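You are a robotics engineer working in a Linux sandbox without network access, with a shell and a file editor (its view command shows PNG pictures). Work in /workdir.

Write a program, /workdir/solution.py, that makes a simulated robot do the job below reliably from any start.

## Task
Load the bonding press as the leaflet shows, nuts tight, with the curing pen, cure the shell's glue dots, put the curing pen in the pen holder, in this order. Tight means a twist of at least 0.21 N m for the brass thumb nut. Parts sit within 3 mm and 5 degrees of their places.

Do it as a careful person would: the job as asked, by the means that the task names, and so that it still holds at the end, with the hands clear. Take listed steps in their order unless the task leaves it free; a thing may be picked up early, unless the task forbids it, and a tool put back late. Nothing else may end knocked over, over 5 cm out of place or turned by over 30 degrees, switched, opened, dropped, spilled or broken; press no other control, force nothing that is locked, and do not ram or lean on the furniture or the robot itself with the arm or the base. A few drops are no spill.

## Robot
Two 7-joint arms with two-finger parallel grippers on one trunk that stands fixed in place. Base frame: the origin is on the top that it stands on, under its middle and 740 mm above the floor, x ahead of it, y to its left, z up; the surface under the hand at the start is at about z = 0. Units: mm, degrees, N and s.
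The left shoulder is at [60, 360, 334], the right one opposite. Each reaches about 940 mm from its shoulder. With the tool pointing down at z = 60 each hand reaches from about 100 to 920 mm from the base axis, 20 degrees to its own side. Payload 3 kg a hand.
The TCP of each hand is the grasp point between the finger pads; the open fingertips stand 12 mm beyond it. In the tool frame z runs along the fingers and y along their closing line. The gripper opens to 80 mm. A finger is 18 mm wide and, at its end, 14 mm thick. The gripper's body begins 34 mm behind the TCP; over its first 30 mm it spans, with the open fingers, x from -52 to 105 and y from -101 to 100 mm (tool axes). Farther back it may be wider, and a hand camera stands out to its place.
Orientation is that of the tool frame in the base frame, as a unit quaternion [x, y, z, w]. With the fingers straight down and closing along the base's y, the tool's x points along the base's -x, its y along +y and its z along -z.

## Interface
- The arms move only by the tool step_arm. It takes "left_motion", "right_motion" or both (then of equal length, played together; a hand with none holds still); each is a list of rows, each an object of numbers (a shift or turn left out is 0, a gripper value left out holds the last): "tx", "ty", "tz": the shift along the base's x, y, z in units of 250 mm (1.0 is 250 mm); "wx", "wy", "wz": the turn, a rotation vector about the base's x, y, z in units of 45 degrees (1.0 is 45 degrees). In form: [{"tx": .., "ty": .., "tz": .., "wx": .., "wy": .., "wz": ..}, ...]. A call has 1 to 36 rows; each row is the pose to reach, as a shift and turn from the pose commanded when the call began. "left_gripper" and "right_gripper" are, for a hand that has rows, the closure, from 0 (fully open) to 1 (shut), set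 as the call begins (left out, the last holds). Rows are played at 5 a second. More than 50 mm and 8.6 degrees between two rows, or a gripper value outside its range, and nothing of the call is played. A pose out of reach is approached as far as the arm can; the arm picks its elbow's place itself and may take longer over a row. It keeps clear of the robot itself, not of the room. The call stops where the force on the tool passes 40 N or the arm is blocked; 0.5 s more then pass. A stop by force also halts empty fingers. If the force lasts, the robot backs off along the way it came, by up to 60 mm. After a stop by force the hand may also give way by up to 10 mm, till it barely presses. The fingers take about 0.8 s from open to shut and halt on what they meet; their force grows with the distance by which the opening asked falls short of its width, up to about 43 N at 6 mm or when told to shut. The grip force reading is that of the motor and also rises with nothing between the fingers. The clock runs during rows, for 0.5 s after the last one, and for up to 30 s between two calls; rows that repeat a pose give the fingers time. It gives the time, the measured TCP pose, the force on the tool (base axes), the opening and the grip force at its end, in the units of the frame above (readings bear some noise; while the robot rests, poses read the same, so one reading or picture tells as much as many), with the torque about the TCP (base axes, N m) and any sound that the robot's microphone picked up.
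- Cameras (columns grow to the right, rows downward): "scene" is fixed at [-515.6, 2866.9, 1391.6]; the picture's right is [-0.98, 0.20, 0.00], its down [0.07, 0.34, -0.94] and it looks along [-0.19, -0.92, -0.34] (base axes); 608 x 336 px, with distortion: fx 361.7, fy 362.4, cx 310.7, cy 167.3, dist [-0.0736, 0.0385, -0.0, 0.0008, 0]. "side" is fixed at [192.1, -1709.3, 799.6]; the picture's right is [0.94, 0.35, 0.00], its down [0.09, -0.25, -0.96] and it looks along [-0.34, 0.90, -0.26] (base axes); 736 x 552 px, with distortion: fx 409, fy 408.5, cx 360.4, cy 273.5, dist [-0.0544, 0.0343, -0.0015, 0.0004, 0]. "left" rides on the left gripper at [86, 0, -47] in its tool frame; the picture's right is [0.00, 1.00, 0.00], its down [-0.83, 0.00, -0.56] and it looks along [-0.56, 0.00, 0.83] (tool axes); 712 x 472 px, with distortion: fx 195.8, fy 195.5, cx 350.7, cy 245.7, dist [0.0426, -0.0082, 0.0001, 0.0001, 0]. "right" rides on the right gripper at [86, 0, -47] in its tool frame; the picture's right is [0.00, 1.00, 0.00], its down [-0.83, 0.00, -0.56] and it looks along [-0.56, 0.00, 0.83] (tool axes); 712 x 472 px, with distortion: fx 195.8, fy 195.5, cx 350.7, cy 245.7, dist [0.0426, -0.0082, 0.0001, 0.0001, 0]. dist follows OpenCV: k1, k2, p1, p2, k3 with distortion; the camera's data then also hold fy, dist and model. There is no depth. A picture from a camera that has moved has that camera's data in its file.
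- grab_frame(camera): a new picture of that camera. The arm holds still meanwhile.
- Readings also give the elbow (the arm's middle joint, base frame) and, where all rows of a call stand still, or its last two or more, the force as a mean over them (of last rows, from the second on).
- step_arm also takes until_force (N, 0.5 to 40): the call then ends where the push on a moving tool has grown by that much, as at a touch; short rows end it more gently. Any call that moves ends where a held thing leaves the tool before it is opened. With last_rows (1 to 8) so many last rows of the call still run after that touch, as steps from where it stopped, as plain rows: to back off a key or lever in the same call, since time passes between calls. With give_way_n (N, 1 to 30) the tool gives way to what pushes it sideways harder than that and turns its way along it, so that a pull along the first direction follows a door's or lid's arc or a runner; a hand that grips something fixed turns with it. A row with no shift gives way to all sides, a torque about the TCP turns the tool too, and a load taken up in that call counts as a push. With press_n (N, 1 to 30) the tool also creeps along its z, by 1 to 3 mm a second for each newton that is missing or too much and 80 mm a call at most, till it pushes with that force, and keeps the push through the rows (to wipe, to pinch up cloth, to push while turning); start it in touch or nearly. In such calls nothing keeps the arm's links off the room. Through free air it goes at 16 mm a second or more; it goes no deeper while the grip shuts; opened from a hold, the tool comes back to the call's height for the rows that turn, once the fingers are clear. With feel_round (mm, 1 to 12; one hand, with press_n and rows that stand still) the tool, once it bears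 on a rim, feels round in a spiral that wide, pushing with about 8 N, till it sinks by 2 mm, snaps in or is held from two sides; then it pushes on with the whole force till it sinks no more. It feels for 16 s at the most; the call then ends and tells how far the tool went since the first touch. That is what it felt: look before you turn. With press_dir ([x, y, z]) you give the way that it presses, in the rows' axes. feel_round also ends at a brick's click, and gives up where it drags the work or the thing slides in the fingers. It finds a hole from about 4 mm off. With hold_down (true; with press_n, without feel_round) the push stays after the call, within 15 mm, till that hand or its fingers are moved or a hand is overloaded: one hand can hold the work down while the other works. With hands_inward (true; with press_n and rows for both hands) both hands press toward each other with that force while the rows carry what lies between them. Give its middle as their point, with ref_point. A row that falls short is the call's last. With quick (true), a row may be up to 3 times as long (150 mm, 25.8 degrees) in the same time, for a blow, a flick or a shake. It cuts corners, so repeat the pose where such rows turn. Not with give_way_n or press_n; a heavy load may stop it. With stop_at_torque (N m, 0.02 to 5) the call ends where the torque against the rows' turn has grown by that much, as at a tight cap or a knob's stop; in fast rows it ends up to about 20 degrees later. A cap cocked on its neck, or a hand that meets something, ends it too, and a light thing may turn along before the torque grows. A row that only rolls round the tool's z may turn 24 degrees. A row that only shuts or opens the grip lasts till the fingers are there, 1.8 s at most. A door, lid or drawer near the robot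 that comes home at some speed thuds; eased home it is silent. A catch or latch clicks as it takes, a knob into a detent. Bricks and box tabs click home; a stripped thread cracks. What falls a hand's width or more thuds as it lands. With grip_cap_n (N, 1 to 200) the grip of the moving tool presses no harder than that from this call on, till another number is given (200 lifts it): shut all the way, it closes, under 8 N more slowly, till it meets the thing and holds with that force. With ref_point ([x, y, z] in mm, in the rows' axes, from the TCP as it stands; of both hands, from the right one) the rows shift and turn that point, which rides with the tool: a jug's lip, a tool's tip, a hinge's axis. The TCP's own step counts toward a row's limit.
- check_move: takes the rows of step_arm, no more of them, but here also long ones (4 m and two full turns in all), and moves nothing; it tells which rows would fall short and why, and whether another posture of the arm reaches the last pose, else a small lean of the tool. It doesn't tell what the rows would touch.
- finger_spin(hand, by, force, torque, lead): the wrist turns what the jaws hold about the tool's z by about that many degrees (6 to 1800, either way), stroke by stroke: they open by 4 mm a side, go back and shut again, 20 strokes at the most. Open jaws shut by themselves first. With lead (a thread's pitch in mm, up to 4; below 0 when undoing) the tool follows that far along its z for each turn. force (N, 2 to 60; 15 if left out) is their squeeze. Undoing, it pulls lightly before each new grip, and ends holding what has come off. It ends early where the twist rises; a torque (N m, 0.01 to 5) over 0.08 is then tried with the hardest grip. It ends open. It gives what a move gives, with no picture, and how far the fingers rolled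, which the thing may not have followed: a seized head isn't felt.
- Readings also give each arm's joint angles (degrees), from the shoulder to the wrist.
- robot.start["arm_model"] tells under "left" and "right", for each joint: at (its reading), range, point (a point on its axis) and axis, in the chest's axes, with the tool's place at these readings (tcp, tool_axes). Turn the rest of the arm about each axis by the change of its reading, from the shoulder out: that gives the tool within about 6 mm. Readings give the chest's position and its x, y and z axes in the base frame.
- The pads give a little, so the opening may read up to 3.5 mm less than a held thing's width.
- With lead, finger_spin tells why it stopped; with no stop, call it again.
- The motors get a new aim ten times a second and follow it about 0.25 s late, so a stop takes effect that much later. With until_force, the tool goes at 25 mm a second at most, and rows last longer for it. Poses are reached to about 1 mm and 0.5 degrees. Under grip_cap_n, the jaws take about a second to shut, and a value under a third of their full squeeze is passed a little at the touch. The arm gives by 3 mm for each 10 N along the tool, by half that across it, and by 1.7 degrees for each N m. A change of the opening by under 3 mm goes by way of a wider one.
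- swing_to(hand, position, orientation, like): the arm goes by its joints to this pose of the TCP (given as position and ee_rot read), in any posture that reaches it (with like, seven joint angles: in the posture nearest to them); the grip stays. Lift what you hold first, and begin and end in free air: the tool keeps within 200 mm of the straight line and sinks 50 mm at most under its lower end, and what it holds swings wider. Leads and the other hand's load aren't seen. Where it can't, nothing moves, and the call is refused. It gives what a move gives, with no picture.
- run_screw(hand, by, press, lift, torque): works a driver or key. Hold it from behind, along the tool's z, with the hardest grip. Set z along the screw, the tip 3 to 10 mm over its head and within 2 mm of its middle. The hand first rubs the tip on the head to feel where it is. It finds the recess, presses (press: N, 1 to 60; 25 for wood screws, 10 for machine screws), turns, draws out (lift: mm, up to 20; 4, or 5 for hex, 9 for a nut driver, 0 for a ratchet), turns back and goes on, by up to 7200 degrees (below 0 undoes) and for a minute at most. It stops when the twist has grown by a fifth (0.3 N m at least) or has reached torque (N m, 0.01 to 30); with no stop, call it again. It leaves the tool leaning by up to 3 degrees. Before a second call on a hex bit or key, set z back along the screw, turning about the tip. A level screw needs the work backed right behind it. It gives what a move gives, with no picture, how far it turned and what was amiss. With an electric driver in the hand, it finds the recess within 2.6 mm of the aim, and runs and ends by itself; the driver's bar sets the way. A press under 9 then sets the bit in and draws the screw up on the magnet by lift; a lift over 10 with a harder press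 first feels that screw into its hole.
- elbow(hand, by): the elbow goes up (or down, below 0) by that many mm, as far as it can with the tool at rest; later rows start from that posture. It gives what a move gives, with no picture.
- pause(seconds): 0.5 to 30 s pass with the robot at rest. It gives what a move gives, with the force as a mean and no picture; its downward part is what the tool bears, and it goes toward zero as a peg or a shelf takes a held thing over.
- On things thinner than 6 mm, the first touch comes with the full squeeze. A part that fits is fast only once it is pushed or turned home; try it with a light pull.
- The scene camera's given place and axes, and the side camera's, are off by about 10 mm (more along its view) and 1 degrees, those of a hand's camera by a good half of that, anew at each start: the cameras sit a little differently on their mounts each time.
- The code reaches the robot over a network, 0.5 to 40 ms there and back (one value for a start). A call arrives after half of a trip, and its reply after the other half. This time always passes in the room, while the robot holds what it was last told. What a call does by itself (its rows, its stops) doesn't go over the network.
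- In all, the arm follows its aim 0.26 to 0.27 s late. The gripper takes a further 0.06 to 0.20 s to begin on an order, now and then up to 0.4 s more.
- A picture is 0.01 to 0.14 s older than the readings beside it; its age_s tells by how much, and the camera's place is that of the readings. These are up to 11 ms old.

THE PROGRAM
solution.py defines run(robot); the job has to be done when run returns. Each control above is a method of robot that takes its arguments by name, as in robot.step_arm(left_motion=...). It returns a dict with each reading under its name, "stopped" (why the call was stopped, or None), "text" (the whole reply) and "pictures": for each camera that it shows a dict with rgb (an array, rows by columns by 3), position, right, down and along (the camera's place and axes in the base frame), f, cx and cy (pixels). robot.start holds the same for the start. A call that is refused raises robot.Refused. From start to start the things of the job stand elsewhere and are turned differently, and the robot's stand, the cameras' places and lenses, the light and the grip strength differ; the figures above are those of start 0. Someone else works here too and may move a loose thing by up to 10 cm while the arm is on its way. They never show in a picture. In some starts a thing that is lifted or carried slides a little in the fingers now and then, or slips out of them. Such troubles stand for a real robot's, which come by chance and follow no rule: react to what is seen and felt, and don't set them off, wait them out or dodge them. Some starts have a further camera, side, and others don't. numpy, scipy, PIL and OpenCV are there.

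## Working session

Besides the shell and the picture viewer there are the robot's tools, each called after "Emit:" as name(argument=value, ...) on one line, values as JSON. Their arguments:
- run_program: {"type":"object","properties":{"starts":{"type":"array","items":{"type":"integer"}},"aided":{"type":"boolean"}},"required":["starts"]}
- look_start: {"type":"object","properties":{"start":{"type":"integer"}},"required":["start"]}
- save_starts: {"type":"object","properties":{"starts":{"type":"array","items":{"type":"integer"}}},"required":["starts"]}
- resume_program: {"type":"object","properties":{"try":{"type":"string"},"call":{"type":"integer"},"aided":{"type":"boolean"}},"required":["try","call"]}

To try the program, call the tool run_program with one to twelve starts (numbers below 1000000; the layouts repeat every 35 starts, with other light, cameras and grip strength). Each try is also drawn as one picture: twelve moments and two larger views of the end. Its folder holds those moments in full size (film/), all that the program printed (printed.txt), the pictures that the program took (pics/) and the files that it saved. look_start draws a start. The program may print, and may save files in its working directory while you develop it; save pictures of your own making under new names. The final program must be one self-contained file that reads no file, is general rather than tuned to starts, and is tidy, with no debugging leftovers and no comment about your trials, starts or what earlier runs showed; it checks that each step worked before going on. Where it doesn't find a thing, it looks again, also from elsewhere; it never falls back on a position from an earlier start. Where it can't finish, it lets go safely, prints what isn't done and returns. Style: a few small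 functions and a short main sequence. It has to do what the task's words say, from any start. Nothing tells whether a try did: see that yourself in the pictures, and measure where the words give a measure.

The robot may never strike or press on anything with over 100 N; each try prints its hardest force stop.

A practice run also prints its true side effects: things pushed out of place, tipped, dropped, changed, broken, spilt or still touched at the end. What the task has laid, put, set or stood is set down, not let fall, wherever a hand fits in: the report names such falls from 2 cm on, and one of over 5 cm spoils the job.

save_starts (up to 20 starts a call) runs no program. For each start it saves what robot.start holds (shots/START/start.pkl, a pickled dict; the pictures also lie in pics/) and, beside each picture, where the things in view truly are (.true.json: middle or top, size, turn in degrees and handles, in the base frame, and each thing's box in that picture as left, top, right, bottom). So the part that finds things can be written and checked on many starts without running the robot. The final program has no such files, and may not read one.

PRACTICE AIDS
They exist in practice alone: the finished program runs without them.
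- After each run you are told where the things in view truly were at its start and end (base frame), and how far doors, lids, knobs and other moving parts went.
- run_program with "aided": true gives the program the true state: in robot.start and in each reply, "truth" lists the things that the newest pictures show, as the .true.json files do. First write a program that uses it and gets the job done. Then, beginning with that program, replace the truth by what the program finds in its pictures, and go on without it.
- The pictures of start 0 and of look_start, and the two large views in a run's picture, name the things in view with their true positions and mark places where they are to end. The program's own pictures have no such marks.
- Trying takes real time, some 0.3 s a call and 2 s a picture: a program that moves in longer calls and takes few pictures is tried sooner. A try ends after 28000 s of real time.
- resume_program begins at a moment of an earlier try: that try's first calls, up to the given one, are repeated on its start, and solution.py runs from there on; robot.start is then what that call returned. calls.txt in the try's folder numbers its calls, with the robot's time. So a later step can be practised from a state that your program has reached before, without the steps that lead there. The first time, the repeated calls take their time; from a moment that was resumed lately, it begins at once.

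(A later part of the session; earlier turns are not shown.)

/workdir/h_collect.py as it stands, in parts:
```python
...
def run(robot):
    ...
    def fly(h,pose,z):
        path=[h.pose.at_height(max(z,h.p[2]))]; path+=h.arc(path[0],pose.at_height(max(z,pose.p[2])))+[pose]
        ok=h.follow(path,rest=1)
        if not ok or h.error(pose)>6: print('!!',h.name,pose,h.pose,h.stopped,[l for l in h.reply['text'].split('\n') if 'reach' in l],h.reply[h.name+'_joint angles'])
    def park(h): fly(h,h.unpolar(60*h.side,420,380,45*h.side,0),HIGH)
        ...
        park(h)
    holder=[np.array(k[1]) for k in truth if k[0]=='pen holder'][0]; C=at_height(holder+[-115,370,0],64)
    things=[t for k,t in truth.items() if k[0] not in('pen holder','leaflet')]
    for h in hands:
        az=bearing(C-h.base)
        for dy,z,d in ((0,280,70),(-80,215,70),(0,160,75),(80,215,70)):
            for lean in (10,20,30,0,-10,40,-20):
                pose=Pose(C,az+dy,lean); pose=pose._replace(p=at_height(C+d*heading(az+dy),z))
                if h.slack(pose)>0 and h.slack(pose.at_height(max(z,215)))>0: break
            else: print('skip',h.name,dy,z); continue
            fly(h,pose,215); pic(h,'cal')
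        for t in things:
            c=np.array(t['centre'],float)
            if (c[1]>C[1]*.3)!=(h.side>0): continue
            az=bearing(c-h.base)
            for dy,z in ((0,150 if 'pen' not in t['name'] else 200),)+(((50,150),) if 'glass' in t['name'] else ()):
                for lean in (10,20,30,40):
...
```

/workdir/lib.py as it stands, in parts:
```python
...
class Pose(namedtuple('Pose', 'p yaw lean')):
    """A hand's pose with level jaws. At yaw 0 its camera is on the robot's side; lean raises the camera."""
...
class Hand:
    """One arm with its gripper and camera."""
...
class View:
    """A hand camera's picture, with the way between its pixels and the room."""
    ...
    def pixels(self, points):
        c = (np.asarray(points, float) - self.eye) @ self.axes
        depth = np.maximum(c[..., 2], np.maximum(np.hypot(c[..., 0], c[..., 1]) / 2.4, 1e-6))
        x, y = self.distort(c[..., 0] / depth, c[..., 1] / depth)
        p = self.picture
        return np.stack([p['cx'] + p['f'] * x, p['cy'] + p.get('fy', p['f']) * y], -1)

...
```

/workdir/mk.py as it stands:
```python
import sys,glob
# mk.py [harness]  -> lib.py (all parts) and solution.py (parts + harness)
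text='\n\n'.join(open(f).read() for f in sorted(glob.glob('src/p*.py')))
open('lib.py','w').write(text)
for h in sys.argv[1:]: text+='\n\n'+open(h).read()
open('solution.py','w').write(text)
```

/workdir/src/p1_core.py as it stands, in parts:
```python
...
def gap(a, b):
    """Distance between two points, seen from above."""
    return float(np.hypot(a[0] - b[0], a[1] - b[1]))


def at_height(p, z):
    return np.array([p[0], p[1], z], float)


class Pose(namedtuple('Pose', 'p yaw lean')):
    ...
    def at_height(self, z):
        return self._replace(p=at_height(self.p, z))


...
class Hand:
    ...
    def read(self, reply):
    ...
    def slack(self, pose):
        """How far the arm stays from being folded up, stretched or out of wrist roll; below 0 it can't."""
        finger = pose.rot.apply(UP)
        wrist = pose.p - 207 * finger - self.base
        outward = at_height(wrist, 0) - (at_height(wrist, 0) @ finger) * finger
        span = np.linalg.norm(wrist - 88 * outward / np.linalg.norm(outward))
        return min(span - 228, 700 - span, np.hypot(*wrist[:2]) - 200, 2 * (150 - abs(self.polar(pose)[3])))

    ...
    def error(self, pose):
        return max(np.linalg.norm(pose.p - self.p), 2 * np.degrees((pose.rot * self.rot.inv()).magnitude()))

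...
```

Emit:
run_program(starts=[0,4,33], aided=true)

```text
start 0: the program ran to its end; ended at 136 s after 75 calls; force stops 0; side effects: none; picture: runs/016_start0/film.png
truly, at the start (base frame, mm): locating pin middle [364.0, 172.0, 16.0], turned -74.0 degrees; locating pin middle [388.0, 208.0, 16.0], turned 126.0 degrees; locating pin middle [316.0, 431.0, 16.0], turned 7.0 degrees; grey cover shell middle [578.0, 338.0, 7.0], turned 129.0 degrees; green display middle [414.0, 86.0, 5.0], turned 92.0 degrees; cover glass middle [496.0, 326.0, 16.0], turned -93.0 degrees; black pressure plate middle [358.0, -160.0, 23.0], turned -83.0 degrees; brass thumb nut middle [442.0, -109.0, 7.0], turned 150.0 degrees; brass thumb nut middle [385.0, 15.0, 7.0], turned -2.0 degrees; curing pen middle [390.0, -320.0, 67.0], turned -90.0 degrees; pen holder top [390.0, -320.0, 6.0], turned -90.0 degrees; leaflet middle [637.0, 29.0, 133.0], turned -96.0 degrees
truly, at the end (base frame, mm): locating pin middle [364.0, 172.0, 16.0], turned -74.0 degrees; locating pin middle [388.0, 208.0, 16.0], turned 126.0 degrees; locating pin middle [316.0, 431.0, 16.0], turned 7.0 degrees; grey cover shell middle [578.0, 338.0, 7.0], turned 129.0 degrees; green display middle [414.0, 86.0, 5.0], turned 92.0 degrees; cover glass middle [496.0, 326.0, 16.0], turned -93.0 degrees; black pressure plate middle [358.0, -160.0, 23.0], turned -83.0 degrees; brass thumb nut middle [442.0, -109.0, 7.0], turned 150.0 degrees; brass thumb nut middle [385.0, 15.0, 7.0], turned -2.0 degrees; curing pen middle [390.0, -320.0, 67.0], turned -90.0 degrees; pen holder top [390.0, -320.0, 6.0], turned -90.0 degrees

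start 4: the program ran to its end; ended at 128 s after 73 calls; force stops 0; side effects: none; picture: runs/016_start4/film.png
truly, at the start (base frame, mm): locating pin middle [314.0, 59.0, 16.0], turned 78.0 degrees; locating pin middle [354.0, 55.0, 16.0], turned -117.0 degrees; grey cover shell middle [294.0, 218.0, 7.0], turned -136.0 degrees; green display middle [8.0, 241.0, 5.0], turned -119.0 degrees; cover glass middle [360.0, 335.0, 16.0], turned -75.0 degrees; black pressure plate middle [189.0, -153.0, 23.0], turned -112.0 degrees; brass thumb nut middle [378.0, -218.0, 7.0], turned 66.0 degrees; brass thumb nut middle [313.0, -73.0, 7.0], turned 154.0 degrees; curing pen middle [290.0, -320.0, 67.0], turned -90.0 degrees; pen holder top [290.0, -320.0, 6.0], turned -90.0 degrees; leaflet middle [536.0, 36.0, 133.0], turned -96.0 degrees
truly, at the end (base frame, mm): locating pin middle [314.0, 59.0, 16.0], turned 78.0 degrees; locating pin middle [354.0, 55.0, 16.0], turned -117.0 degrees; locating pin middle [286.0, 299.0, 16.0], turned -158.0 degrees; grey cover shell middle [294.0, 218.0, 7.0], turned -136.0 degrees; green display middle [8.0, 241.0, 5.0], turned -119.0 degrees; cover glass middle [360.0, 335.0, 16.0], turned -75.0 degrees; black pressure plate middle [189.0, -153.0, 23.0], turned -112.0 degrees; brass thumb nut middle [378.0, -218.0, 7.0], turned 66.0 degrees; brass thumb nut middle [313.0, -73.0, 7.0], turned 154.0 degrees; curing pen middle [290.0, -320.0, 67.0], turned -90.0 degrees; pen holder top [290.0, -320.0, 6.0], turned -90.0 degrees
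!! left Pose(p=array([511.1, 524.2, 315. ]), yaw=20, lean=15) Pose(p=array([507. , 527.4, 318.8]), yaw=np.float64(19.891211773099272), lean=np.float64(15.090943769416553)) None [] [-8.0, -2.4, -12.5, 121.0, -0.3, 76.5, -0.4]
skip green display [  8. 241.   5.]
!! left Pose(p=array([379.2, 333.2, 315. ]), yaw=np.float64(45.44710849563509), lean=np.float64(9.883492029394379)) Pose(p=array([381.1, 332. , 308.9]), yaw=np.float64(45.44710849563509), lean=np.float64(9.883492029394379)) None [] [-4.8, -35.6, 5.7, 154.5, 10.9, 68.5, 40.4]
!! left Pose(p=array([270. , 723.7, 380. ]), yaw=60, lean=0) Pose(p=array([268.3, 723.1, 387.3]), yaw=np.float64(59.8449244686725), lean=np.float64(0.09928242605528403)) None [] [-30.9, -27.6, -25.4, 135.5, -12.3, 70.3, 10.3]

start 33: the program ran to its end; ended at 155 s after 88 calls; force stops 0; side effects: none; picture: runs/016_start33/film.png
truly, at the start (base frame, mm): locating pin middle [344.0, 437.0, 16.0], turned 80.0 degrees; locating pin middle [306.0, 577.0, 16.0], turned 34.0 degrees; locating pin middle [440.0, 444.0, 16.0], turned 123.0 degrees; grey cover shell middle [410.0, 343.0, 7.0], turned -136.0 degrees; green display middle [462.0, 626.0, 5.0], turned 179.0 degrees; cover glass middle [455.0, 530.0, 16.0], turned -90.0 degrees; black pressure plate middle [228.0, 9.0, 23.0], turned 172.0 degrees; brass thumb nut middle [388.0, -6.0, 7.0], turned 17.0 degrees; brass thumb nut middle [402.0, 165.0, 7.0], turned 30.0 degrees; curing pen middle [390.0, -120.0, 67.0], turned -90.0 degrees; pen holder top [390.0, -120.0, 6.0], turned -90.0 degrees; leaflet middle [631.0, 310.0, 133.0], turned -80.0 degrees
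truly, at the end (base frame, mm): locating pin middle [221.0, 593.0, 16.0], turned -147.0 degrees; locating pin middle [344.0, 437.0, 16.0], turned 80.0 degrees; locating pin middle [306.0, 577.0, 16.0], turned 34.0 degrees; locating pin middle [440.0, 444.0, 16.0], turned 123.0 degrees; grey cover shell middle [410.0, 343.0, 7.0], turned -136.0 degrees; green display middle [462.0, 626.0, 5.0], turned 179.0 degrees; cover glass middle [455.0, 530.0, 16.0], turned -90.0 degrees; black pressure plate middle [228.0, 9.0, 23.0], turned 172.0 degrees; curing pen middle [390.0, -120.0, 67.0], turned -90.0 degrees; pen holder top [390.0, -120.0, 6.0], turned -90.0 degrees; throttle plate middle [290.0, -820.0, 6.0], turned -90.0 degrees; green valve middle [385.0, -820.0, 24.0], turned -90.0 degrees; throttle plate middle [290.0, -875.0, 6.0], turned -90.0 degrees; blue valve middle [385.0, -875.0, 24.0], turned -90.0 degrees; throttle plate middle [290.0, -930.0, 6.0], turned -90.0 degrees; yellow valve middle [385.0, -930.0, 24.0], turned -90.0 degrees
!! right Pose(p=array([214. , 284.4, 215. ]), yaw=np.float64(150.584534544037), lean=10) Pose(p=array([280.8, 314. , 214.5]), yaw=np.float64(87.32989688336932), lean=np.float64(9.974582945781046)) None ['right hand out of reach, approached as far as the arm can: row 5 (row 5: the arm would meet the other arm; short by 6.0 mm and 5.0 degrees)'] [35.2, 62.7, 66.7, 68.7, -54.6, 90.6, 7.9]
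!! right Pose(p=array([236.3,  27.2, 150. ]), yaw=np.float64(65.52095901483688), lean=10) Pose(p=array([280.5, 314.1, 214.4]), yaw=np.float64(87.24729985339704), lean=np.float64(9.981352014670575)) None ['right hand out of reach, approached as far as the arm can: row 2 (row 2: the arm would meet the other arm; short by 37.0 mm and 3.0 degrees)'] [35.2, 62.7, 66.7, 68.7, -54.5, 90.6, 8.0]
```

```bash
cd /workdir; python - <<'E'
s=open('h_collect.py').read()
s=s.replace("if h.slack(pose)>0 and h.slack(pose.at_height(max(z,215)))>0: break","if h.slack(pose)>0 and h.slack(pose.at_height(max(z,215)))>0 and gap(pose.p,h.base*[1,-1,1])>290: break")
s=s.replace("h.error(pose)>6","h.error(pose)>10")
open('h_collect.py','w').write(s)
E
python mk.py h_collect.py
```

```text
(no output)
```

Emit:
run_program(starts=[1,2,3,5,6,7,8,9,10,11,12,13], aided=true)

```text
start 1: the program ran to its end; ended at 139 s after 75 calls; force stops 0; side effects: none; picture: runs/017_start1/film.png
truly, at the start (base frame, mm): locating pin middle [354.0, 215.0, 16.0], turned -32.0 degrees; locating pin middle [407.0, 36.0, 16.0], turned -37.0 degrees; grey cover shell middle [254.0, 514.0, 7.0], turned 31.0 degrees; green display middle [419.0, 154.0, 5.0], turned 2.0 degrees; cover glass middle [440.0, 351.0, 16.0], turned -81.0 degrees; black pressure plate middle [137.0, -143.0, 23.0], turned -69.0 degrees; brass thumb nut middle [471.0, -1.0, 7.0], turned -20.0 degrees; brass thumb nut middle [408.0, -184.0, 7.0], turned -163.0 degrees; curing pen middle [390.0, -320.0, 67.0], turned -90.0 degrees; pen holder top [390.0, -320.0, 6.0], turned -90.0 degrees; leaflet middle [642.0, 55.0, 133.0], turned -83.0 degrees
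truly, at the end (base frame, mm): locating pin middle [354.0, 215.0, 16.0], turned -32.0 degrees; grey cover shell middle [254.0, 514.0, 7.0], turned 31.0 degrees; green display middle [419.0, 154.0, 5.0], turned 2.0 degrees; cover glass middle [440.0, 351.0, 16.0], turned -81.0 degrees; black pressure plate middle [137.0, -143.0, 23.0], turned -69.0 degrees; brass thumb nut middle [408.0, -184.0, 7.0], turned -163.0 degrees; curing pen middle [390.0, -320.0, 67.0], turned -90.0 degrees; pen holder top [390.0, -320.0, 6.0], turned -90.0 degrees

start 2: the program ran to its end; ended at 138 s after 75 calls; force stops 0; side effects: none; picture: runs/017_start2/film.png
truly, at the start (base frame, mm): locating pin middle [346.0, 423.0, 16.0], turned -41.0 degrees; locating pin middle [458.0, -27.0, 16.0], turned -25.0 degrees; locating pin middle [448.0, -94.0, 16.0], turned 165.0 degrees; grey cover shell middle [419.0, 109.0, 7.0], turned -164.0 degrees; green display middle [372.0, 306.0, 5.0], turned 90.0 degrees; cover glass middle [443.0, 226.0, 16.0], turned -94.0 degrees; black pressure plate middle [458.0, -380.0, 23.0], turned -86.0 degrees; brass thumb nut middle [475.0, -183.0, 7.0], turned -135.0 degrees; brass thumb nut middle [334.0, -330.0, 7.0], turned -105.0 degrees; curing pen middle [390.0, -420.0, 67.0], turned -90.0 degrees; pen holder top [390.0, -420.0, 6.0], turned -90.0 degrees; leaflet middle [619.0, -6.0, 133.0], turned -87.0 degrees
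truly, at the end (base frame, mm): locating pin middle [346.0, 423.0, 16.0], turned -41.0 degrees; locating pin middle [458.0, -27.0, 16.0], turned -25.0 degrees; locating pin middle [448.0, -94.0, 16.0], turned 165.0 degrees; grey cover shell middle [419.0, 109.0, 7.0], turned -164.0 degrees; green display middle [372.0, 306.0, 5.0], turned 90.0 degrees; cover glass middle [443.0, 226.0, 16.0], turned -94.0 degrees; black pressure plate middle [458.0, -380.0, 23.0], turned -86.0 degrees; brass thumb nut middle [475.0, -183.0, 7.0], turned -135.0 degrees; brass thumb nut middle [334.0, -330.0, 7.0], turned -105.0 degrees; curing pen middle [390.0, -420.0, 67.0], turned -90.0 degrees; pen holder top [390.0, -420.0, 6.0], turned -90.0 degrees

start 3: the program ran to its end; ended at 140 s after 75 calls; force stops 0; side effects: none; picture: runs/017_start3/film.png
truly, at the start (base frame, mm): locating pin middle [485.0, 72.0, 16.0], turned 15.0 degrees; locating pin middle [516.0, -96.0, 16.0], turned -147.0 degrees; grey cover shell middle [178.0, 271.0, 7.0], turned 68.0 degrees; green display middle [362.0, 342.0, 5.0], turned 123.0 degrees; cover glass middle [353.0, 138.0, 2.0], turned -105.0 degrees; black pressure plate middle [285.0, -285.0, 23.0], turned 137.0 degrees; brass thumb nut middle [493.0, -7.0, 7.0], turned -57.0 degrees; brass thumb nut middle [431.0, -501.0, 7.0], turned 55.0 degrees; curing pen middle [390.0, -420.0, 67.0], turned -90.0 degrees; pen holder top [390.0, -420.0, 6.0], turned -90.0 degrees; leaflet middle [648.0, -25.0, 133.0], turned -90.0 degrees
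truly, at the end (base frame, mm): locating pin middle [485.0, 72.0, 16.0], turned 15.0 degrees; locating pin middle [516.0, -96.0, 16.0], turned -147.0 degrees; grey cover shell middle [178.0, 271.0, 7.0], turned 68.0 degrees; green display middle [362.0, 342.0, 5.0], turned 123.0 degrees; cover glass middle [353.0, 138.0, 2.0], turned -105.0 degrees; black pressure plate middle [285.0, -285.0, 23.0], turned 137.0 degrees; brass thumb nut middle [493.0, -7.0, 7.0], turned -57.0 degrees; brass thumb nut middle [431.0, -501.0, 7.0], turned 55.0 degrees; curing pen middle [390.0, -420.0, 67.0], turned -90.0 degrees; pen holder top [390.0, -420.0, 6.0], turned -90.0 degrees

start 5: the program ran to its end; ended at 133 s after 75 calls; force stops 0; side effects: none; picture: runs/017_start5/film.png
truly, at the start (base frame, mm): locating pin middle [370.0, 189.0, 16.0], turned 91.0 degrees; locating pin middle [431.0, 37.0, 16.0], turned 81.0 degrees; locating pin middle [475.0, 56.0, 16.0], turned 115.0 degrees; locating pin middle [326.0, 157.0, 16.0], turned -51.0 degrees; grey cover shell middle [365.0, 337.0, 7.0], turned 68.0 degrees; green display middle [537.0, 350.0, 5.0], turned -67.0 degrees; cover glass middle [455.0, 330.0, 16.0], turned -90.0 degrees; black pressure plate middle [168.0, -137.0, 23.0], turned -11.0 degrees; brass thumb nut middle [209.0, -299.0, 7.0], turned -7.0 degrees; brass thumb nut middle [492.0, -345.0, 7.0], turned -51.0 degrees; curing pen middle [390.0, -320.0, 67.0], turned -90.0 degrees; pen holder top [390.0, -320.0, 6.0], turned -90.0 degrees; leaflet middle [635.0, 72.0, 133.0], turned -98.0 degrees
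truly, at the end (base frame, mm): locating pin middle [370.0, 189.0, 16.0], turned 91.0 degrees; locating pin middle [475.0, 56.0, 16.0], turned 115.0 degrees; grey cover shell middle [365.0, 337.0, 7.0], turned 68.0 degrees; green display middle [537.0, 350.0, 5.0], turned -67.0 degrees; cover glass middle [455.0, 330.0, 16.0], turned -90.0 degrees; black pressure plate middle [168.0, -137.0, 23.0], turned -11.0 degrees; brass thumb nut middle [209.0, -299.0, 7.0], turned -7.0 degrees; brass thumb nut middle [492.0, -345.0, 7.0], turned -51.0 degrees; curing pen middle [390.0, -320.0, 67.0], turned -90.0 degrees; pen holder top [390.0, -320.0, 6.0], turned -90.0 degrees

start 6: the program ran to its end; ended at 141 s after 75 calls; force stops 0; side effects: none; picture: runs/017_start6/film.png
truly, at the start (base frame, mm): locating pin middle [591.0, 305.0, 16.0], turned 145.0 degrees; locating pin middle [461.0, 93.0, 16.0], turned 30.0 degrees; locating pin middle [408.0, -49.0, 16.0], turned -126.0 degrees; locating pin middle [395.0, 245.0, 16.0], turned 110.0 degrees; grey cover shell middle [450.0, 463.0, 7.0], turned 108.0 degrees; cover glass middle [442.0, 353.0, 15.0], turned -87.0 degrees; black pressure plate middle [244.0, -239.0, 23.0], turned -95.0 degrees; brass thumb nut middle [431.0, -155.0, 7.0], turned 8.0 degrees; curing pen middle [390.0, -320.0, 67.0], turned -90.0 degrees; pen holder top [390.0, -320.0, 6.0], turned -90.0 degrees; leaflet middle [632.0, 48.0, 133.0], turned -99.0 degrees
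truly, at the end (base frame, mm): locating pin middle [591.0, 305.0, 16.0], turned 145.0 degrees; locating pin middle [395.0, 245.0, 16.0], turned 110.0 degrees; grey cover shell middle [450.0, 463.0, 7.0], turned 108.0 degrees; cover glass middle [442.0, 353.0, 15.0], turned -87.0 degrees; black pressure plate middle [244.0, -239.0, 23.0], turned -95.0 degrees; curing pen middle [390.0, -320.0, 67.0], turned -90.0 degrees; pen holder top [390.0, -320.0, 6.0], turned -90.0 degrees

start 7: the program ran to its end; ended at 131 s after 75 calls; force stops 0; side effects: none; picture: runs/017_start7/film.png
truly, at the start (base frame, mm): locating pin middle [365.0, 60.0, 16.0], turned -136.0 degrees; locating pin middle [341.0, -52.0, 16.0], turned -95.0 degrees; locating pin middle [342.0, 337.0, 16.0], turned 157.0 degrees; locating pin middle [213.0, 102.0, 16.0], turned -23.0 degrees; grey cover shell middle [344.0, 146.0, 7.0], turned 67.0 degrees; green display middle [584.0, 237.0, 5.0], turned 82.0 degrees; cover glass middle [443.0, 270.0, 16.0], turned -86.0 degrees; black pressure plate middle [264.0, -362.0, 23.0], turned -87.0 degrees; brass thumb nut middle [377.0, -259.0, 7.0], turned -136.0 degrees; brass thumb nut middle [407.0, -204.0, 7.0], turned 117.0 degrees; curing pen middle [390.0, -420.0, 67.0], turned -90.0 degrees; pen holder top [390.0, -420.0, 6.0], turned -90.0 degrees; leaflet middle [624.0, -31.0, 133.0], turned -93.0 degrees
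truly, at the end (base frame, mm): locating pin middle [342.0, 337.0, 16.0], turned 157.0 degrees; locating pin middle [213.0, 102.0, 16.0], turned -23.0 degrees; grey cover shell middle [344.0, 146.0, 7.0], turned 67.0 degrees; green display middle [584.0, 237.0, 5.0], turned 82.0 degrees; cover glass middle [443.0, 270.0, 16.0], turned -86.0 degrees; black pressure plate middle [264.0, -362.0, 23.0], turned -87.0 degrees; brass thumb nut middle [377.0, -259.0, 7.0], turned -136.0 degrees; brass thumb nut middle [407.0, -204.0, 7.0], turned 117.0 degrees; curing pen middle [390.0, -420.0, 67.0], turned -90.0 degrees; pen holder top [390.0, -420.0, 6.0], turned -90.0 degrees

start 8: the program ran to its end; ended at 137 s after 73 calls; force stops 0; side effects: none; picture: runs/017_start8/film.png
truly, at the start (base frame, mm): locating pin middle [387.0, 130.0, 16.0], turned 150.0 degrees; locating pin middle [121.0, 238.0, 16.0], turned 146.0 degrees; locating pin middle [394.0, 213.0, 16.0], turned 102.0 degrees; locating pin middle [514.0, 457.0, 16.0], turned -94.0 degrees; grey cover shell middle [449.0, 106.0, 7.0], turned 86.0 degrees; green display middle [194.0, 469.0, 5.0], turned 56.0 degrees; cover glass middle [419.0, 377.0, 11.0], turned -89.0 degrees; black pressure plate middle [187.0, -167.0, 23.0], turned 107.0 degrees; brass thumb nut middle [449.0, -26.0, 7.0], turned 174.0 degrees; brass thumb nut middle [461.0, -184.0, 7.0], turned 68.0 degrees; curing pen middle [390.0, -270.0, 67.0], turned -90.0 degrees; pen holder top [390.0, -270.0, 6.0], turned -90.0 degrees; leaflet middle [610.0, 97.0, 133.0], turned -90.0 degrees
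truly, at the end (base frame, mm): locating pin middle [387.0, 130.0, 16.0], turned 150.0 degrees; locating pin middle [121.0, 238.0, 16.0], turned 146.0 degrees; locating pin middle [394.0, 213.0, 16.0], turned 102.0 degrees; locating pin middle [514.0, 457.0, 16.0], turned -94.0 degrees; grey cover shell middle [449.0, 106.0, 7.0], turned 86.0 degrees; green display middle [194.0, 469.0, 5.0], turned 56.0 degrees; cover glass middle [419.0, 377.0, 11.0], turned -89.0 degrees; black pressure plate middle [187.0, -167.0, 23.0], turned 107.0 degrees; brass thumb nut middle [449.0, -26.0, 7.0], turned 174.0 degrees; brass thumb nut middle [461.0, -184.0, 7.0], turned 68.0 degrees; curing pen middle [390.0, -270.0, 67.0], turned -90.0 degrees; pen holder top [390.0, -270.0, 6.0], turned -90.0 degrees; throttle plate middle [290.0, -970.0, 6.0], turned -90.0 degrees
skip locating pin [121. 238.  16.]
skip right 80 215

start 9: the program ran to its end; ended at 135 s after 75 calls; force stops 0; side effects: none; picture: runs/017_start9/film.png
truly, at the start (base frame, mm): locating pin middle [434.0, 431.0, 16.0], turned 84.0 degrees; locating pin middle [365.0, 133.0, 16.0], turned -65.0 degrees; locating pin middle [452.0, 219.0, 16.0], turned -155.0 degrees; locating pin middle [566.0, 393.0, 16.0], turned 125.0 degrees; grey cover shell middle [408.0, -127.0, 7.0], turned 4.0 degrees; green display middle [356.0, 309.0, 5.0], turned 80.0 degrees; cover glass middle [434.0, 307.0, 14.0], turned -92.0 degrees; black pressure plate middle [175.0, -180.0, 23.0], turned 74.0 degrees; brass thumb nut middle [395.0, -216.0, 7.0], turned -23.0 degrees; brass thumb nut middle [276.0, -106.0, 7.0], turned -135.0 degrees; curing pen middle [390.0, -320.0, 67.0],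 turned -90.0 degrees; pen holder top [390.0, -320.0, 6.0], turned -90.0 degrees; leaflet middle [628.0, 59.0, 133.0], turned -96.0 degrees
truly, at the end (base frame, mm): locating pin middle [434.0, 431.0, 16.0], turned 84.0 degrees; locating pin middle [365.0, 133.0, 16.0], turned -65.0 degrees; locating pin middle [452.0, 219.0, 16.0], turned -155.0 degrees; locating pin middle [566.0, 393.0, 16.0], turned 125.0 degrees; grey cover shell middle [408.0, -127.0, 7.0], turned 4.0 degrees; green display middle [356.0, 309.0, 5.0], turned 80.0 degrees; cover glass middle [434.0, 307.0, 14.0], turned -92.0 degrees; black pressure plate middle [175.0, -180.0, 23.0], turned 74.0 degrees; brass thumb nut middle [276.0, -106.0, 7.0], turned -135.0 degrees; curing pen middle [390.0, -320.0, 67.0], turned -90.0 degrees; pen holder top [390.0, -320.0, 6.0], turned -90.0 degrees

start 10: the program ran to its end; ended at 133 s after 75 calls; force stops 0; side effects: none; picture: runs/017_start10/film.png
truly, at the start (base frame, mm): locating pin middle [478.0, 37.0, 16.0], turned -69.0 degrees; locating pin middle [424.0, 123.0, 16.0], turned -156.0 degrees; locating pin middle [532.0, 324.0, 16.0], turned 7.0 degrees; locating pin middle [317.0, -97.0, 16.0], turned 103.0 degrees; grey cover shell middle [226.0, 200.0, 7.0], turned -4.0 degrees; green display middle [343.0, 223.0, 5.0], turned 27.0 degrees; cover glass middle [385.0, 325.0, 2.0], turned -73.0 degrees; black pressure plate middle [198.0, -228.0, 23.0], turned -75.0 degrees; brass thumb nut middle [375.0, -146.0, 7.0], turned 84.0 degrees; brass thumb nut middle [436.0, -74.0, 7.0], turned 44.0 degrees; curing pen middle [390.0, -320.0, 67.0], turned -90.0 degrees; pen holder top [390.0, -320.0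, 6.0], turned -90.0 degrees; leaflet middle [611.0, 70.0, 133.0], turned -87.0 degrees
truly, at the end (base frame, mm): locating pin middle [478.0, 37.0, 16.0], turned -69.0 degrees; locating pin middle [424.0, 123.0, 16.0], turned -156.0 degrees; locating pin middle [532.0, 324.0, 16.0], turned 7.0 degrees; grey cover shell middle [226.0, 200.0, 7.0], turned -4.0 degrees; green display middle [343.0, 223.0, 5.0], turned 27.0 degrees; cover glass middle [385.0, 325.0, 2.0], turned -73.0 degrees; black pressure plate middle [198.0, -228.0, 23.0], turned -75.0 degrees; curing pen middle [390.0, -320.0, 67.0], turned -90.0 degrees; pen holder top [390.0, -320.0, 6.0], turned -90.0 degrees

start 11: the program ran to its end; ended at 129 s after 73 calls; force stops 0; side effects: none; picture: runs/017_start11/film.png
truly, at the start (base frame, mm): locating pin middle [351.0, 243.0, 16.0], turned -45.0 degrees; locating pin middle [356.0, 107.0, 16.0], turned 109.0 degrees; grey cover shell middle [392.0, -188.0, 7.0], turned 154.0 degrees; green display middle [342.0, 344.0, 5.0], turned -108.0 degrees; cover glass middle [436.0, 228.0, 12.0], turned -72.0 degrees; black pressure plate middle [182.0, -371.0, 23.0], turned -76.0 degrees; brass thumb nut middle [260.0, -231.0, 7.0], turned 136.0 degrees; curing pen middle [340.0, -370.0, 67.0], turned -90.0 degrees; pen holder top [340.0, -370.0, 6.0], turned -90.0 degrees; leaflet middle [603.0, -2.0, 133.0], turned -90.0 degrees
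truly, at the end (base frame, mm): locating pin middle [351.0, 243.0, 16.0], turned -45.0 degrees; locating pin middle [356.0, 107.0, 16.0], turned 109.0 degrees; grey cover shell middle [392.0, -188.0, 7.0], turned 154.0 degrees; green display middle [342.0, 344.0, 5.0], turned -108.0 degrees; cover glass middle [436.0, 228.0, 12.0], turned -72.0 degrees; black pressure plate middle [182.0, -371.0, 23.0], turned -76.0 degrees; brass thumb nut middle [260.0, -231.0, 7.0], turned 136.0 degrees; curing pen middle [340.0, -370.0, 67.0], turned -90.0 degrees; pen holder top [340.0, -370.0, 6.0], turned -90.0 degrees
skip black pressure plate [ 182. -371.   23.]

start 12: the program ran to its end; ended at 138 s after 75 calls; force stops 0; side effects: none; picture: runs/017_start12/film.png
truly, at the start (base frame, mm): locating pin middle [478.0, 369.0, 16.0], turned 22.0 degrees; locating pin middle [257.0, 491.0, 16.0], turned -51.0 degrees; locating pin middle [359.0, 63.0, 16.0], turned 5.0 degrees; locating pin middle [264.0, 535.0, 16.0], turned -173.0 degrees; grey cover shell middle [336.0, 268.0, 7.0], turned -63.0 degrees; green display middle [405.0, 556.0, 5.0], turned 116.0 degrees; cover glass middle [341.0, 414.0, 2.0], turned -79.0 degrees; black pressure plate middle [191.0, -136.0, 23.0], turned 124.0 degrees; brass thumb nut middle [141.0, 19.0, 7.0], turned 59.0 degrees; brass thumb nut middle [349.0, -42.0, 7.0], turned 176.0 degrees; curing pen middle [340.0, -220.0, 67.0], turned -90.0 degrees; pen holder top [340.0, -220.0, 6.0], turned -90.0 degrees; leaflet middle [547.0, 129.0, 133.0], turned -90.0 degrees
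truly, at the end (base frame, mm): locating pin middle [478.0, 369.0, 16.0], turned 22.0 degrees; locating pin middle [257.0, 491.0, 16.0], turned -51.0 degrees; locating pin middle [264.0, 535.0, 16.0], turned -173.0 degrees; grey cover shell middle [336.0, 268.0, 7.0], turned -63.0 degrees; green display middle [405.0, 556.0, 5.0], turned 116.0 degrees; cover glass middle [341.0, 414.0, 2.0], turned -79.0 degrees; black pressure plate middle [191.0, -136.0, 23.0], turned 124.0 degrees; brass thumb nut middle [141.0, 19.0, 7.0], turned 59.0 degrees; brass thumb nut middle [349.0, -42.0, 7.0], turned 176.0 degrees; curing pen middle [340.0, -220.0, 67.0], turned -90.0 degrees; pen holder top [340.0, -220.0, 6.0], turned -90.0 degrees; green valve middle [335.0, -920.0, 24.0], turned -90.0 degrees; throttle plate middle [240.0, -920.0, 6.0], turned -90.0 degrees; blue valve middle [335.0, -975.0, 24.0], turned -90.0 degrees
skip right 0 280
skip right 0 160
skip right 80 215

start 13: the program ran to its end; ended at 137 s after 75 calls; force stops 0; side effects: none; picture: runs/017_start13/film.png
truly, at the start (base frame, mm): grey cover shell middle [446.0, 8.0, 7.0], turned 96.0 degrees; green display middle [543.0, 305.0, 5.0], turned -76.0 degrees; cover glass middle [352.0, 220.0, 2.0], turned -78.0 degrees; black pressure plate middle [242.0, -290.0, 23.0], turned -10.0 degrees; brass thumb nut middle [444.0, -184.0, 7.0], turned -148.0 degrees; curing pen middle [390.0, -420.0, 67.0], turned -90.0 degrees; pen holder top [390.0, -420.0, 6.0], turned -90.0 degrees; leaflet middle [637.0, -23.0, 133.0], turned -88.0 degrees
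truly, at the end (base frame, mm): locating pin middle [255.0, 358.0, 16.0], turned -167.0 degrees; locating pin middle [283.0, 62.0, 16.0], turned 30.0 degrees; grey cover shell middle [446.0, 8.0, 7.0], turned 96.0 degrees; green display middle [543.0, 305.0, 5.0], turned -76.0 degrees; cover glass middle [352.0, 220.0, 2.0], turned -78.0 degrees; black pressure plate middle [242.0, -290.0, 23.0], turned -10.0 degrees; curing pen middle [390.0, -420.0, 67.0], turned -90.0 degrees; pen holder top [390.0, -420.0, 6.0], turned -90.0 degrees
```

```bash
cd /workdir; cat > dev.py <<'E'
import pickle,glob,time,sys,os
from lib import *
np.set_printoptions(precision=2,suppress=True,linewidth=160)
def mkhands(s=0):
    class Rb: pass
    rb=Rb(); rb.start=pickle.load(open(f'shots/{s%35}/start.pkl','rb'))
    return {n:Hand(rb,n) for n in ('left','right')}
def load(s,run='01[67]'):
    log,truth=pickle.load(open(glob.glob(f'runs/{run}_start{s}/log.pkl')[0],'rb')); H=mkhands(s); out=[]
    for tag,n,p,pose,w in log:
        p=dict(p); p['rgb']=cv2.imdecode(p['rgb'],1); H[n].pose=Pose(*pose); H[n].width=w
        v=View(p,H[n]); v.tag=tag; out.append(v)
    return H,out,truth
def save(n,im): cv2.imwrite('v/'+n+'.png',np.ascontiguousarray(np.clip(im,0,255).astype(np.uint8)[...,::-1] if im.ndim==3 else np.clip(im,0,255).astype(np.uint8)))
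def ortho(v,c,z,hx,hy,res,im=None):
    a,b=np.meshgrid(np.arange(-hx,hx+1e-6,res),np.arange(-hy,hy+1e-6,res),indexing='ij')
    uv=v.pixels(np.stack([c[0]+a,c[1]+b,z+0*a],-1)).astype(np.float32)
    return cv2.remap(v.rgb if im is None else im,uv[...,0],uv[...,1],cv2.INTER_CUBIC)
def tile(ims,n):
    ims=list(ims)
    while len(ims)%n: ims.append(ims[0]*0)
    return np.vstack([np.hstack(ims[i:i+n]) for i in range(0,len(ims),n)])
STARTS=[0,1,2,3,4,5,6,7,8,9,10,11,12,13,33]
E
cat > /tmp/a.py <<'E'
from dev import *
H,V,T=load(11)
S=[v for v in V if v.tag=='survey']
save('a',tile([cv2.resize(v.rgb[:400],None,fx=.62,fy=.62,interpolation=cv2.INTER_AREA) for v in S[:7]+S[7:12]],3))
ims=[]
for s in STARTS:
    H,V,T=load(s); pins=[t for t in T if 'pin' in t['name']]; k=0
    for v in V:
        if 'pin' in v.tag and k<3:
            t=min(pins,key=lambda t:gap(t['centre'],v.tool.p)); uv=v.pixels(np.array(t['centre'])).astype(int)
            im=cv2.getRectSubPix(v.rgb,(56,56),(float(uv[0]),float(uv[1]))); ims.append(cv2.resize(im*170/np.median(im),None,fx=2.2,fy=2.2,interpolation=cv2.INTER_CUBIC)); k+=1
save('b',tile(ims,9))
E
PYTHONPATH=. python /tmp/a.py
```

```text
Traceback (most recent call last):
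  File "/tmp/a.py", line 1, in <module>
    from dev import *
  File "/workdir/dev.py", line 2, in <module>
    from lib import *
  File "/workdir/lib.py", line 9, in <module>
    import cv2
ModuleNotFoundError: No module named 'cv2'
```

View /workdir/v/a.png

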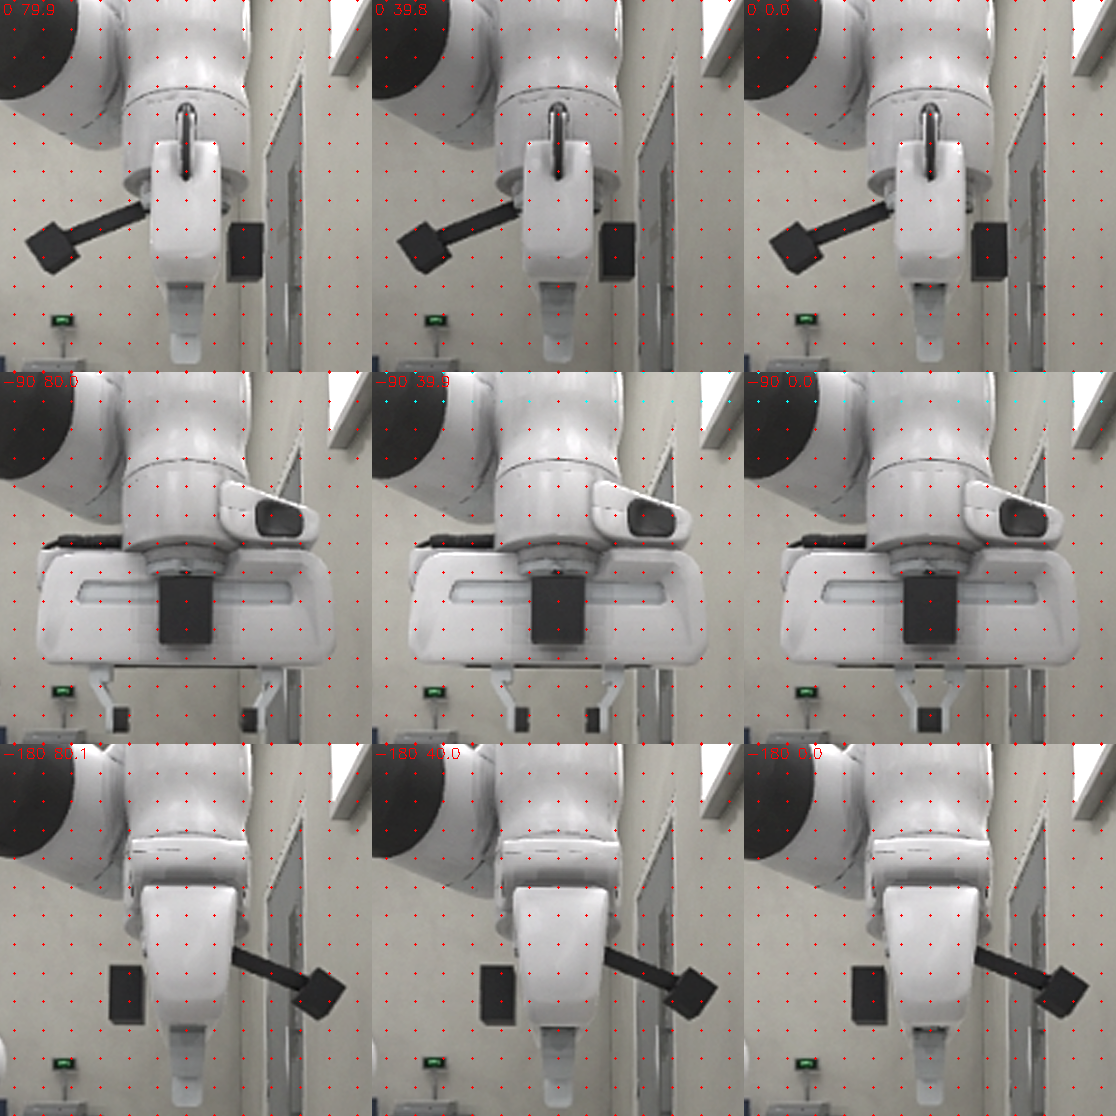

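View /workdir/v/b.png

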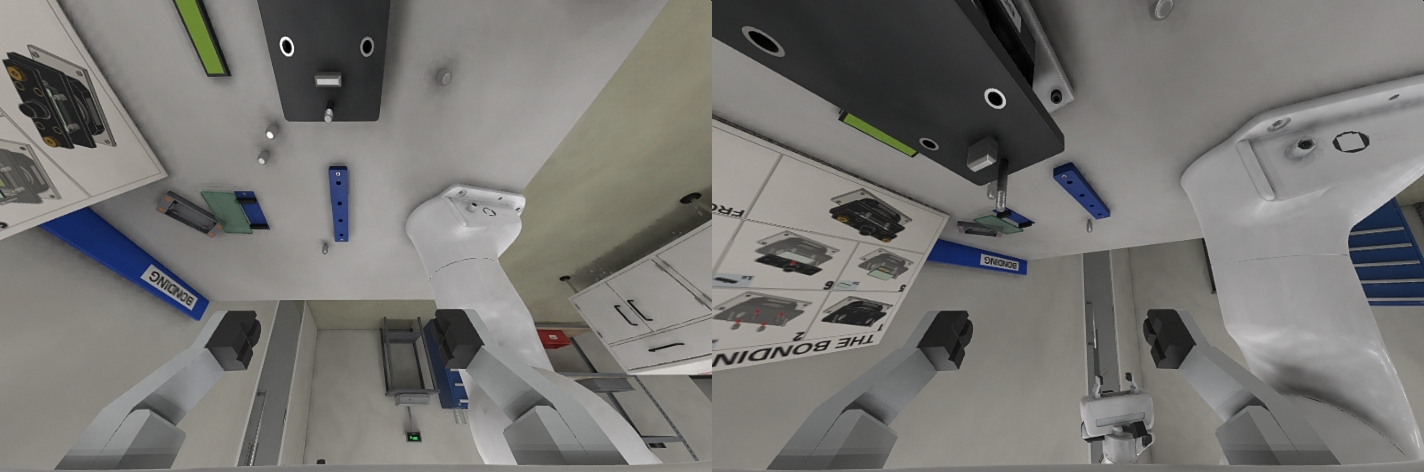

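```bash
cd /workdir; python - < /tmp/a.py && echo ok
```

```text
Traceback (most recent call last):
  File "<stdin>", line 10, in <module>
  File "/workdir/lib.py", line 194, in pixels
    x, y = self.distort(c[..., 0] / depth, c[..., 1] / depth)
           ~~~~~~~~~~~~^^^^^^^^^^^^^^^^^^^^^^^^^^^^^^^^^^^^^^
  File "/workdir/lib.py", line 186, in distort
    k1, k2, p1, p2 = (self.picture.get('dist') or [0] * 4)[:4]
                      ^^^^^^^^^^^^^^^^^^^^^^^^^^^^^^^^^^^
ValueError: The truth value of an array with more than one element is ambiguous. Use a.any() or a.all()
```

```bash
cd /workdir; sed -i "s/(self.picture.get('dist') or \[0\] \* 4)\[:4\]/self.picture.get('dist', [0] * 4)[:4]/" src/p1_core.py; python mk.py; python - < /tmp/a.py && echo ok
```

```text
ok
```

View /workdir/v/a.png

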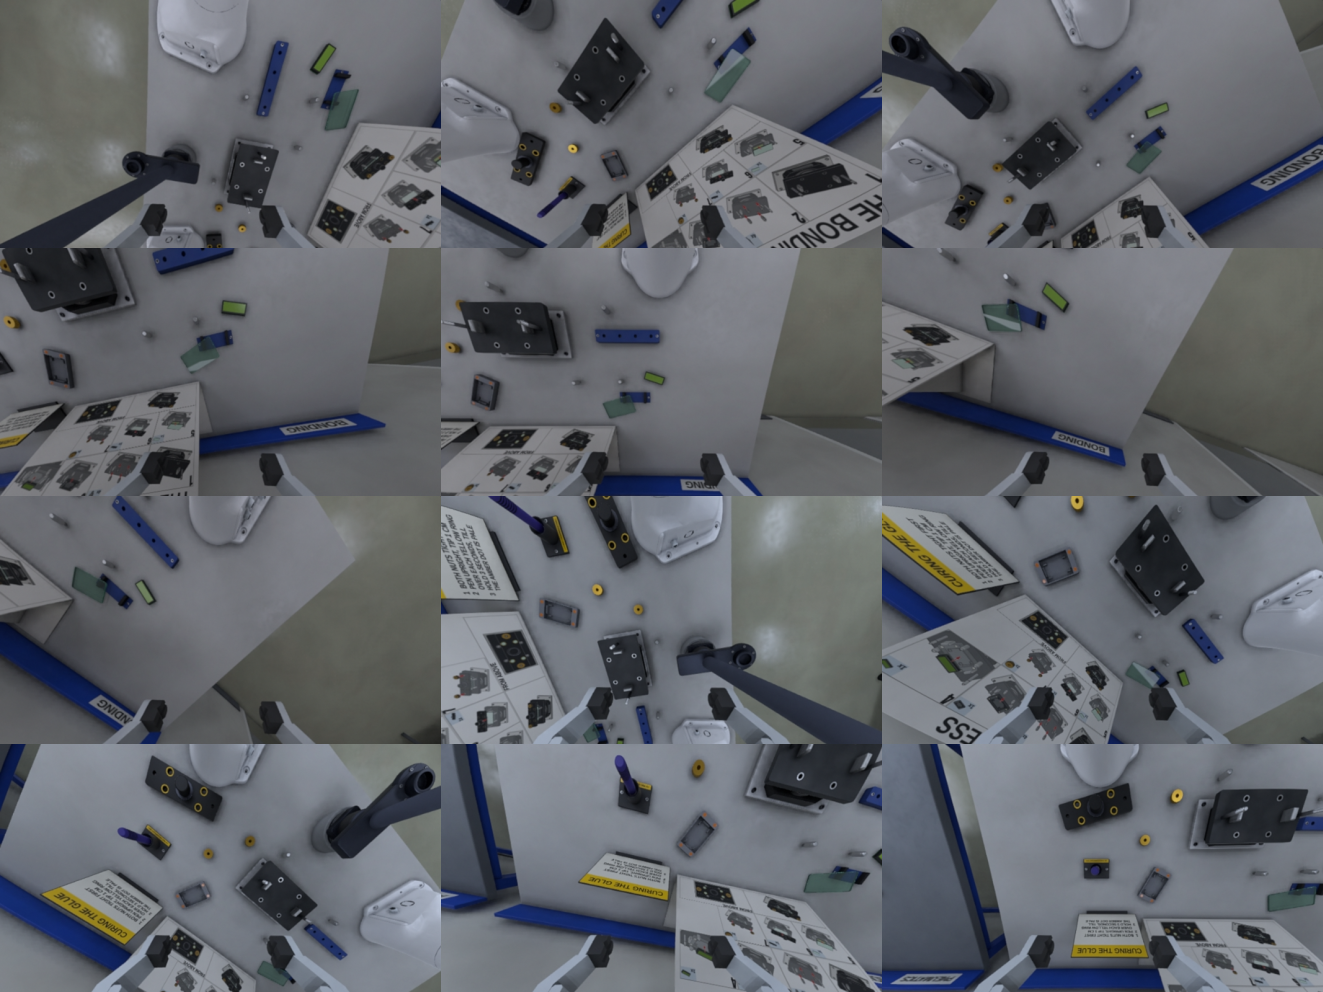

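View /workdir/v/b.png

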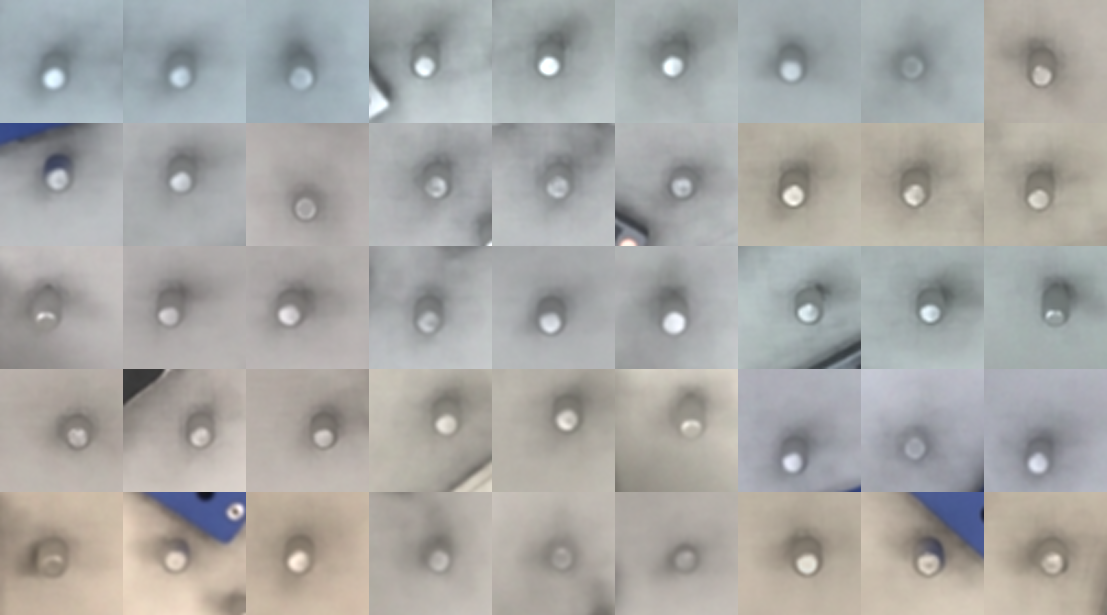

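```bash
cd /workdir; python - <<'E'
s=open('src/p1_core.py').read()
s+='''
    def sees(self, points):
        """Where the points lie in the picture, off its rim and clear of the hand's own fingers."""
        u, v = np.moveaxis(self.pixels(points), -1, 0)
        height, width = self.rgb.shape[:2]
        between = abs(u - self.picture['cx']) < self.opening * .9
        return (u > 2) & (u < width - 3) & (v > 2) & (v < np.where(between, .9, .64) * height)

    def sample(self, image, points):
        pixels = self.pixels(points).astype(np.float32)
        if pixels.ndim == 3:
            return cv2.remap(image, pixels, None, cv2.INTER_LINEAR, borderMode=cv2.BORDER_REPLICATE)
        return map_coordinates(image, pixels.T[::-1], order=1, mode='nearest')
'''
open('src/p1_core.py','w').write(s)
E
cat > src/p2_vision.py <<'E'
# ---------------------------------------------------------------- seeing

class Chart:
    """A level patch of the room, drawn from the views that look at each of its points most squarely."""

    def __init__(self, centre, half, cell):
        self.cell = cell
        self.x, self.y = (centre[k] + cell * np.arange(-(half[k] // cell), half[k] // cell + 1) for k in (0, 1))

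    def points(self, z):
        x, y = np.meshgrid(self.x, self.y, indexing='ij')
        return np.stack([x, y, np.full_like(x, z, float)], -1)

    def draw(self, views, z, image_of, count=3):
        """The median of the `count` best views; nan where none sees."""
        points = self.points(z)
        layers = np.array([view.sample(image_of(view), points) for view in views])
        costs = np.array([np.where(view.sees(points), np.linalg.norm((points - view.eye) * [1.5, 1.5, 1], axis=-1), np.inf)
                          for view in views])
        order = np.argsort(costs, 0)[:count]
        seen = np.isfinite(np.take_along_axis(costs, order, 0))
        order = np.where(seen, order, order[:1])
        if layers.ndim == 4:
            order = order[..., None]
        return np.median(np.take_along_axis(layers, order, 0), 0), seen[0]


def bench_colour(views):
    points = Chart((330, 0), (250, 600), 15).points(0)
    return np.median(np.concatenate([view.sample(view.rgb, points)[view.sees(points)] for view in views]), 0)
E
python mk.py; python - <<'E'
from dev import *
ims=[]
for s in (11,4,8):
    H,V,T=load(s); S=[v for v in V if v.tag=='survey']
    for h in H.values(): h.white=bench_colour([v for v in S if v.hand is h]); print(h.white)
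    t=time.time(); ch=Chart((300,0),(380,740),2)
    im,seen=ch.draw(S,12,lambda v:v.rgb/v.hand.white.astype(np.float32)); print(time.time()-t)
    ims.append(im*170*seen[...,None])
save('a',np.vstack(ims))
E
```

```text
[104.96 106.54 112.06]
[114.44 119.74 128.59]
2.1408839225769043
[126.87 129.   130.62]
[152.87 152.27 150.19]
1.3680105209350586
[135.19 143.31 143.43]
[149.94 151.77 147.91]
1.4269788265228271
```

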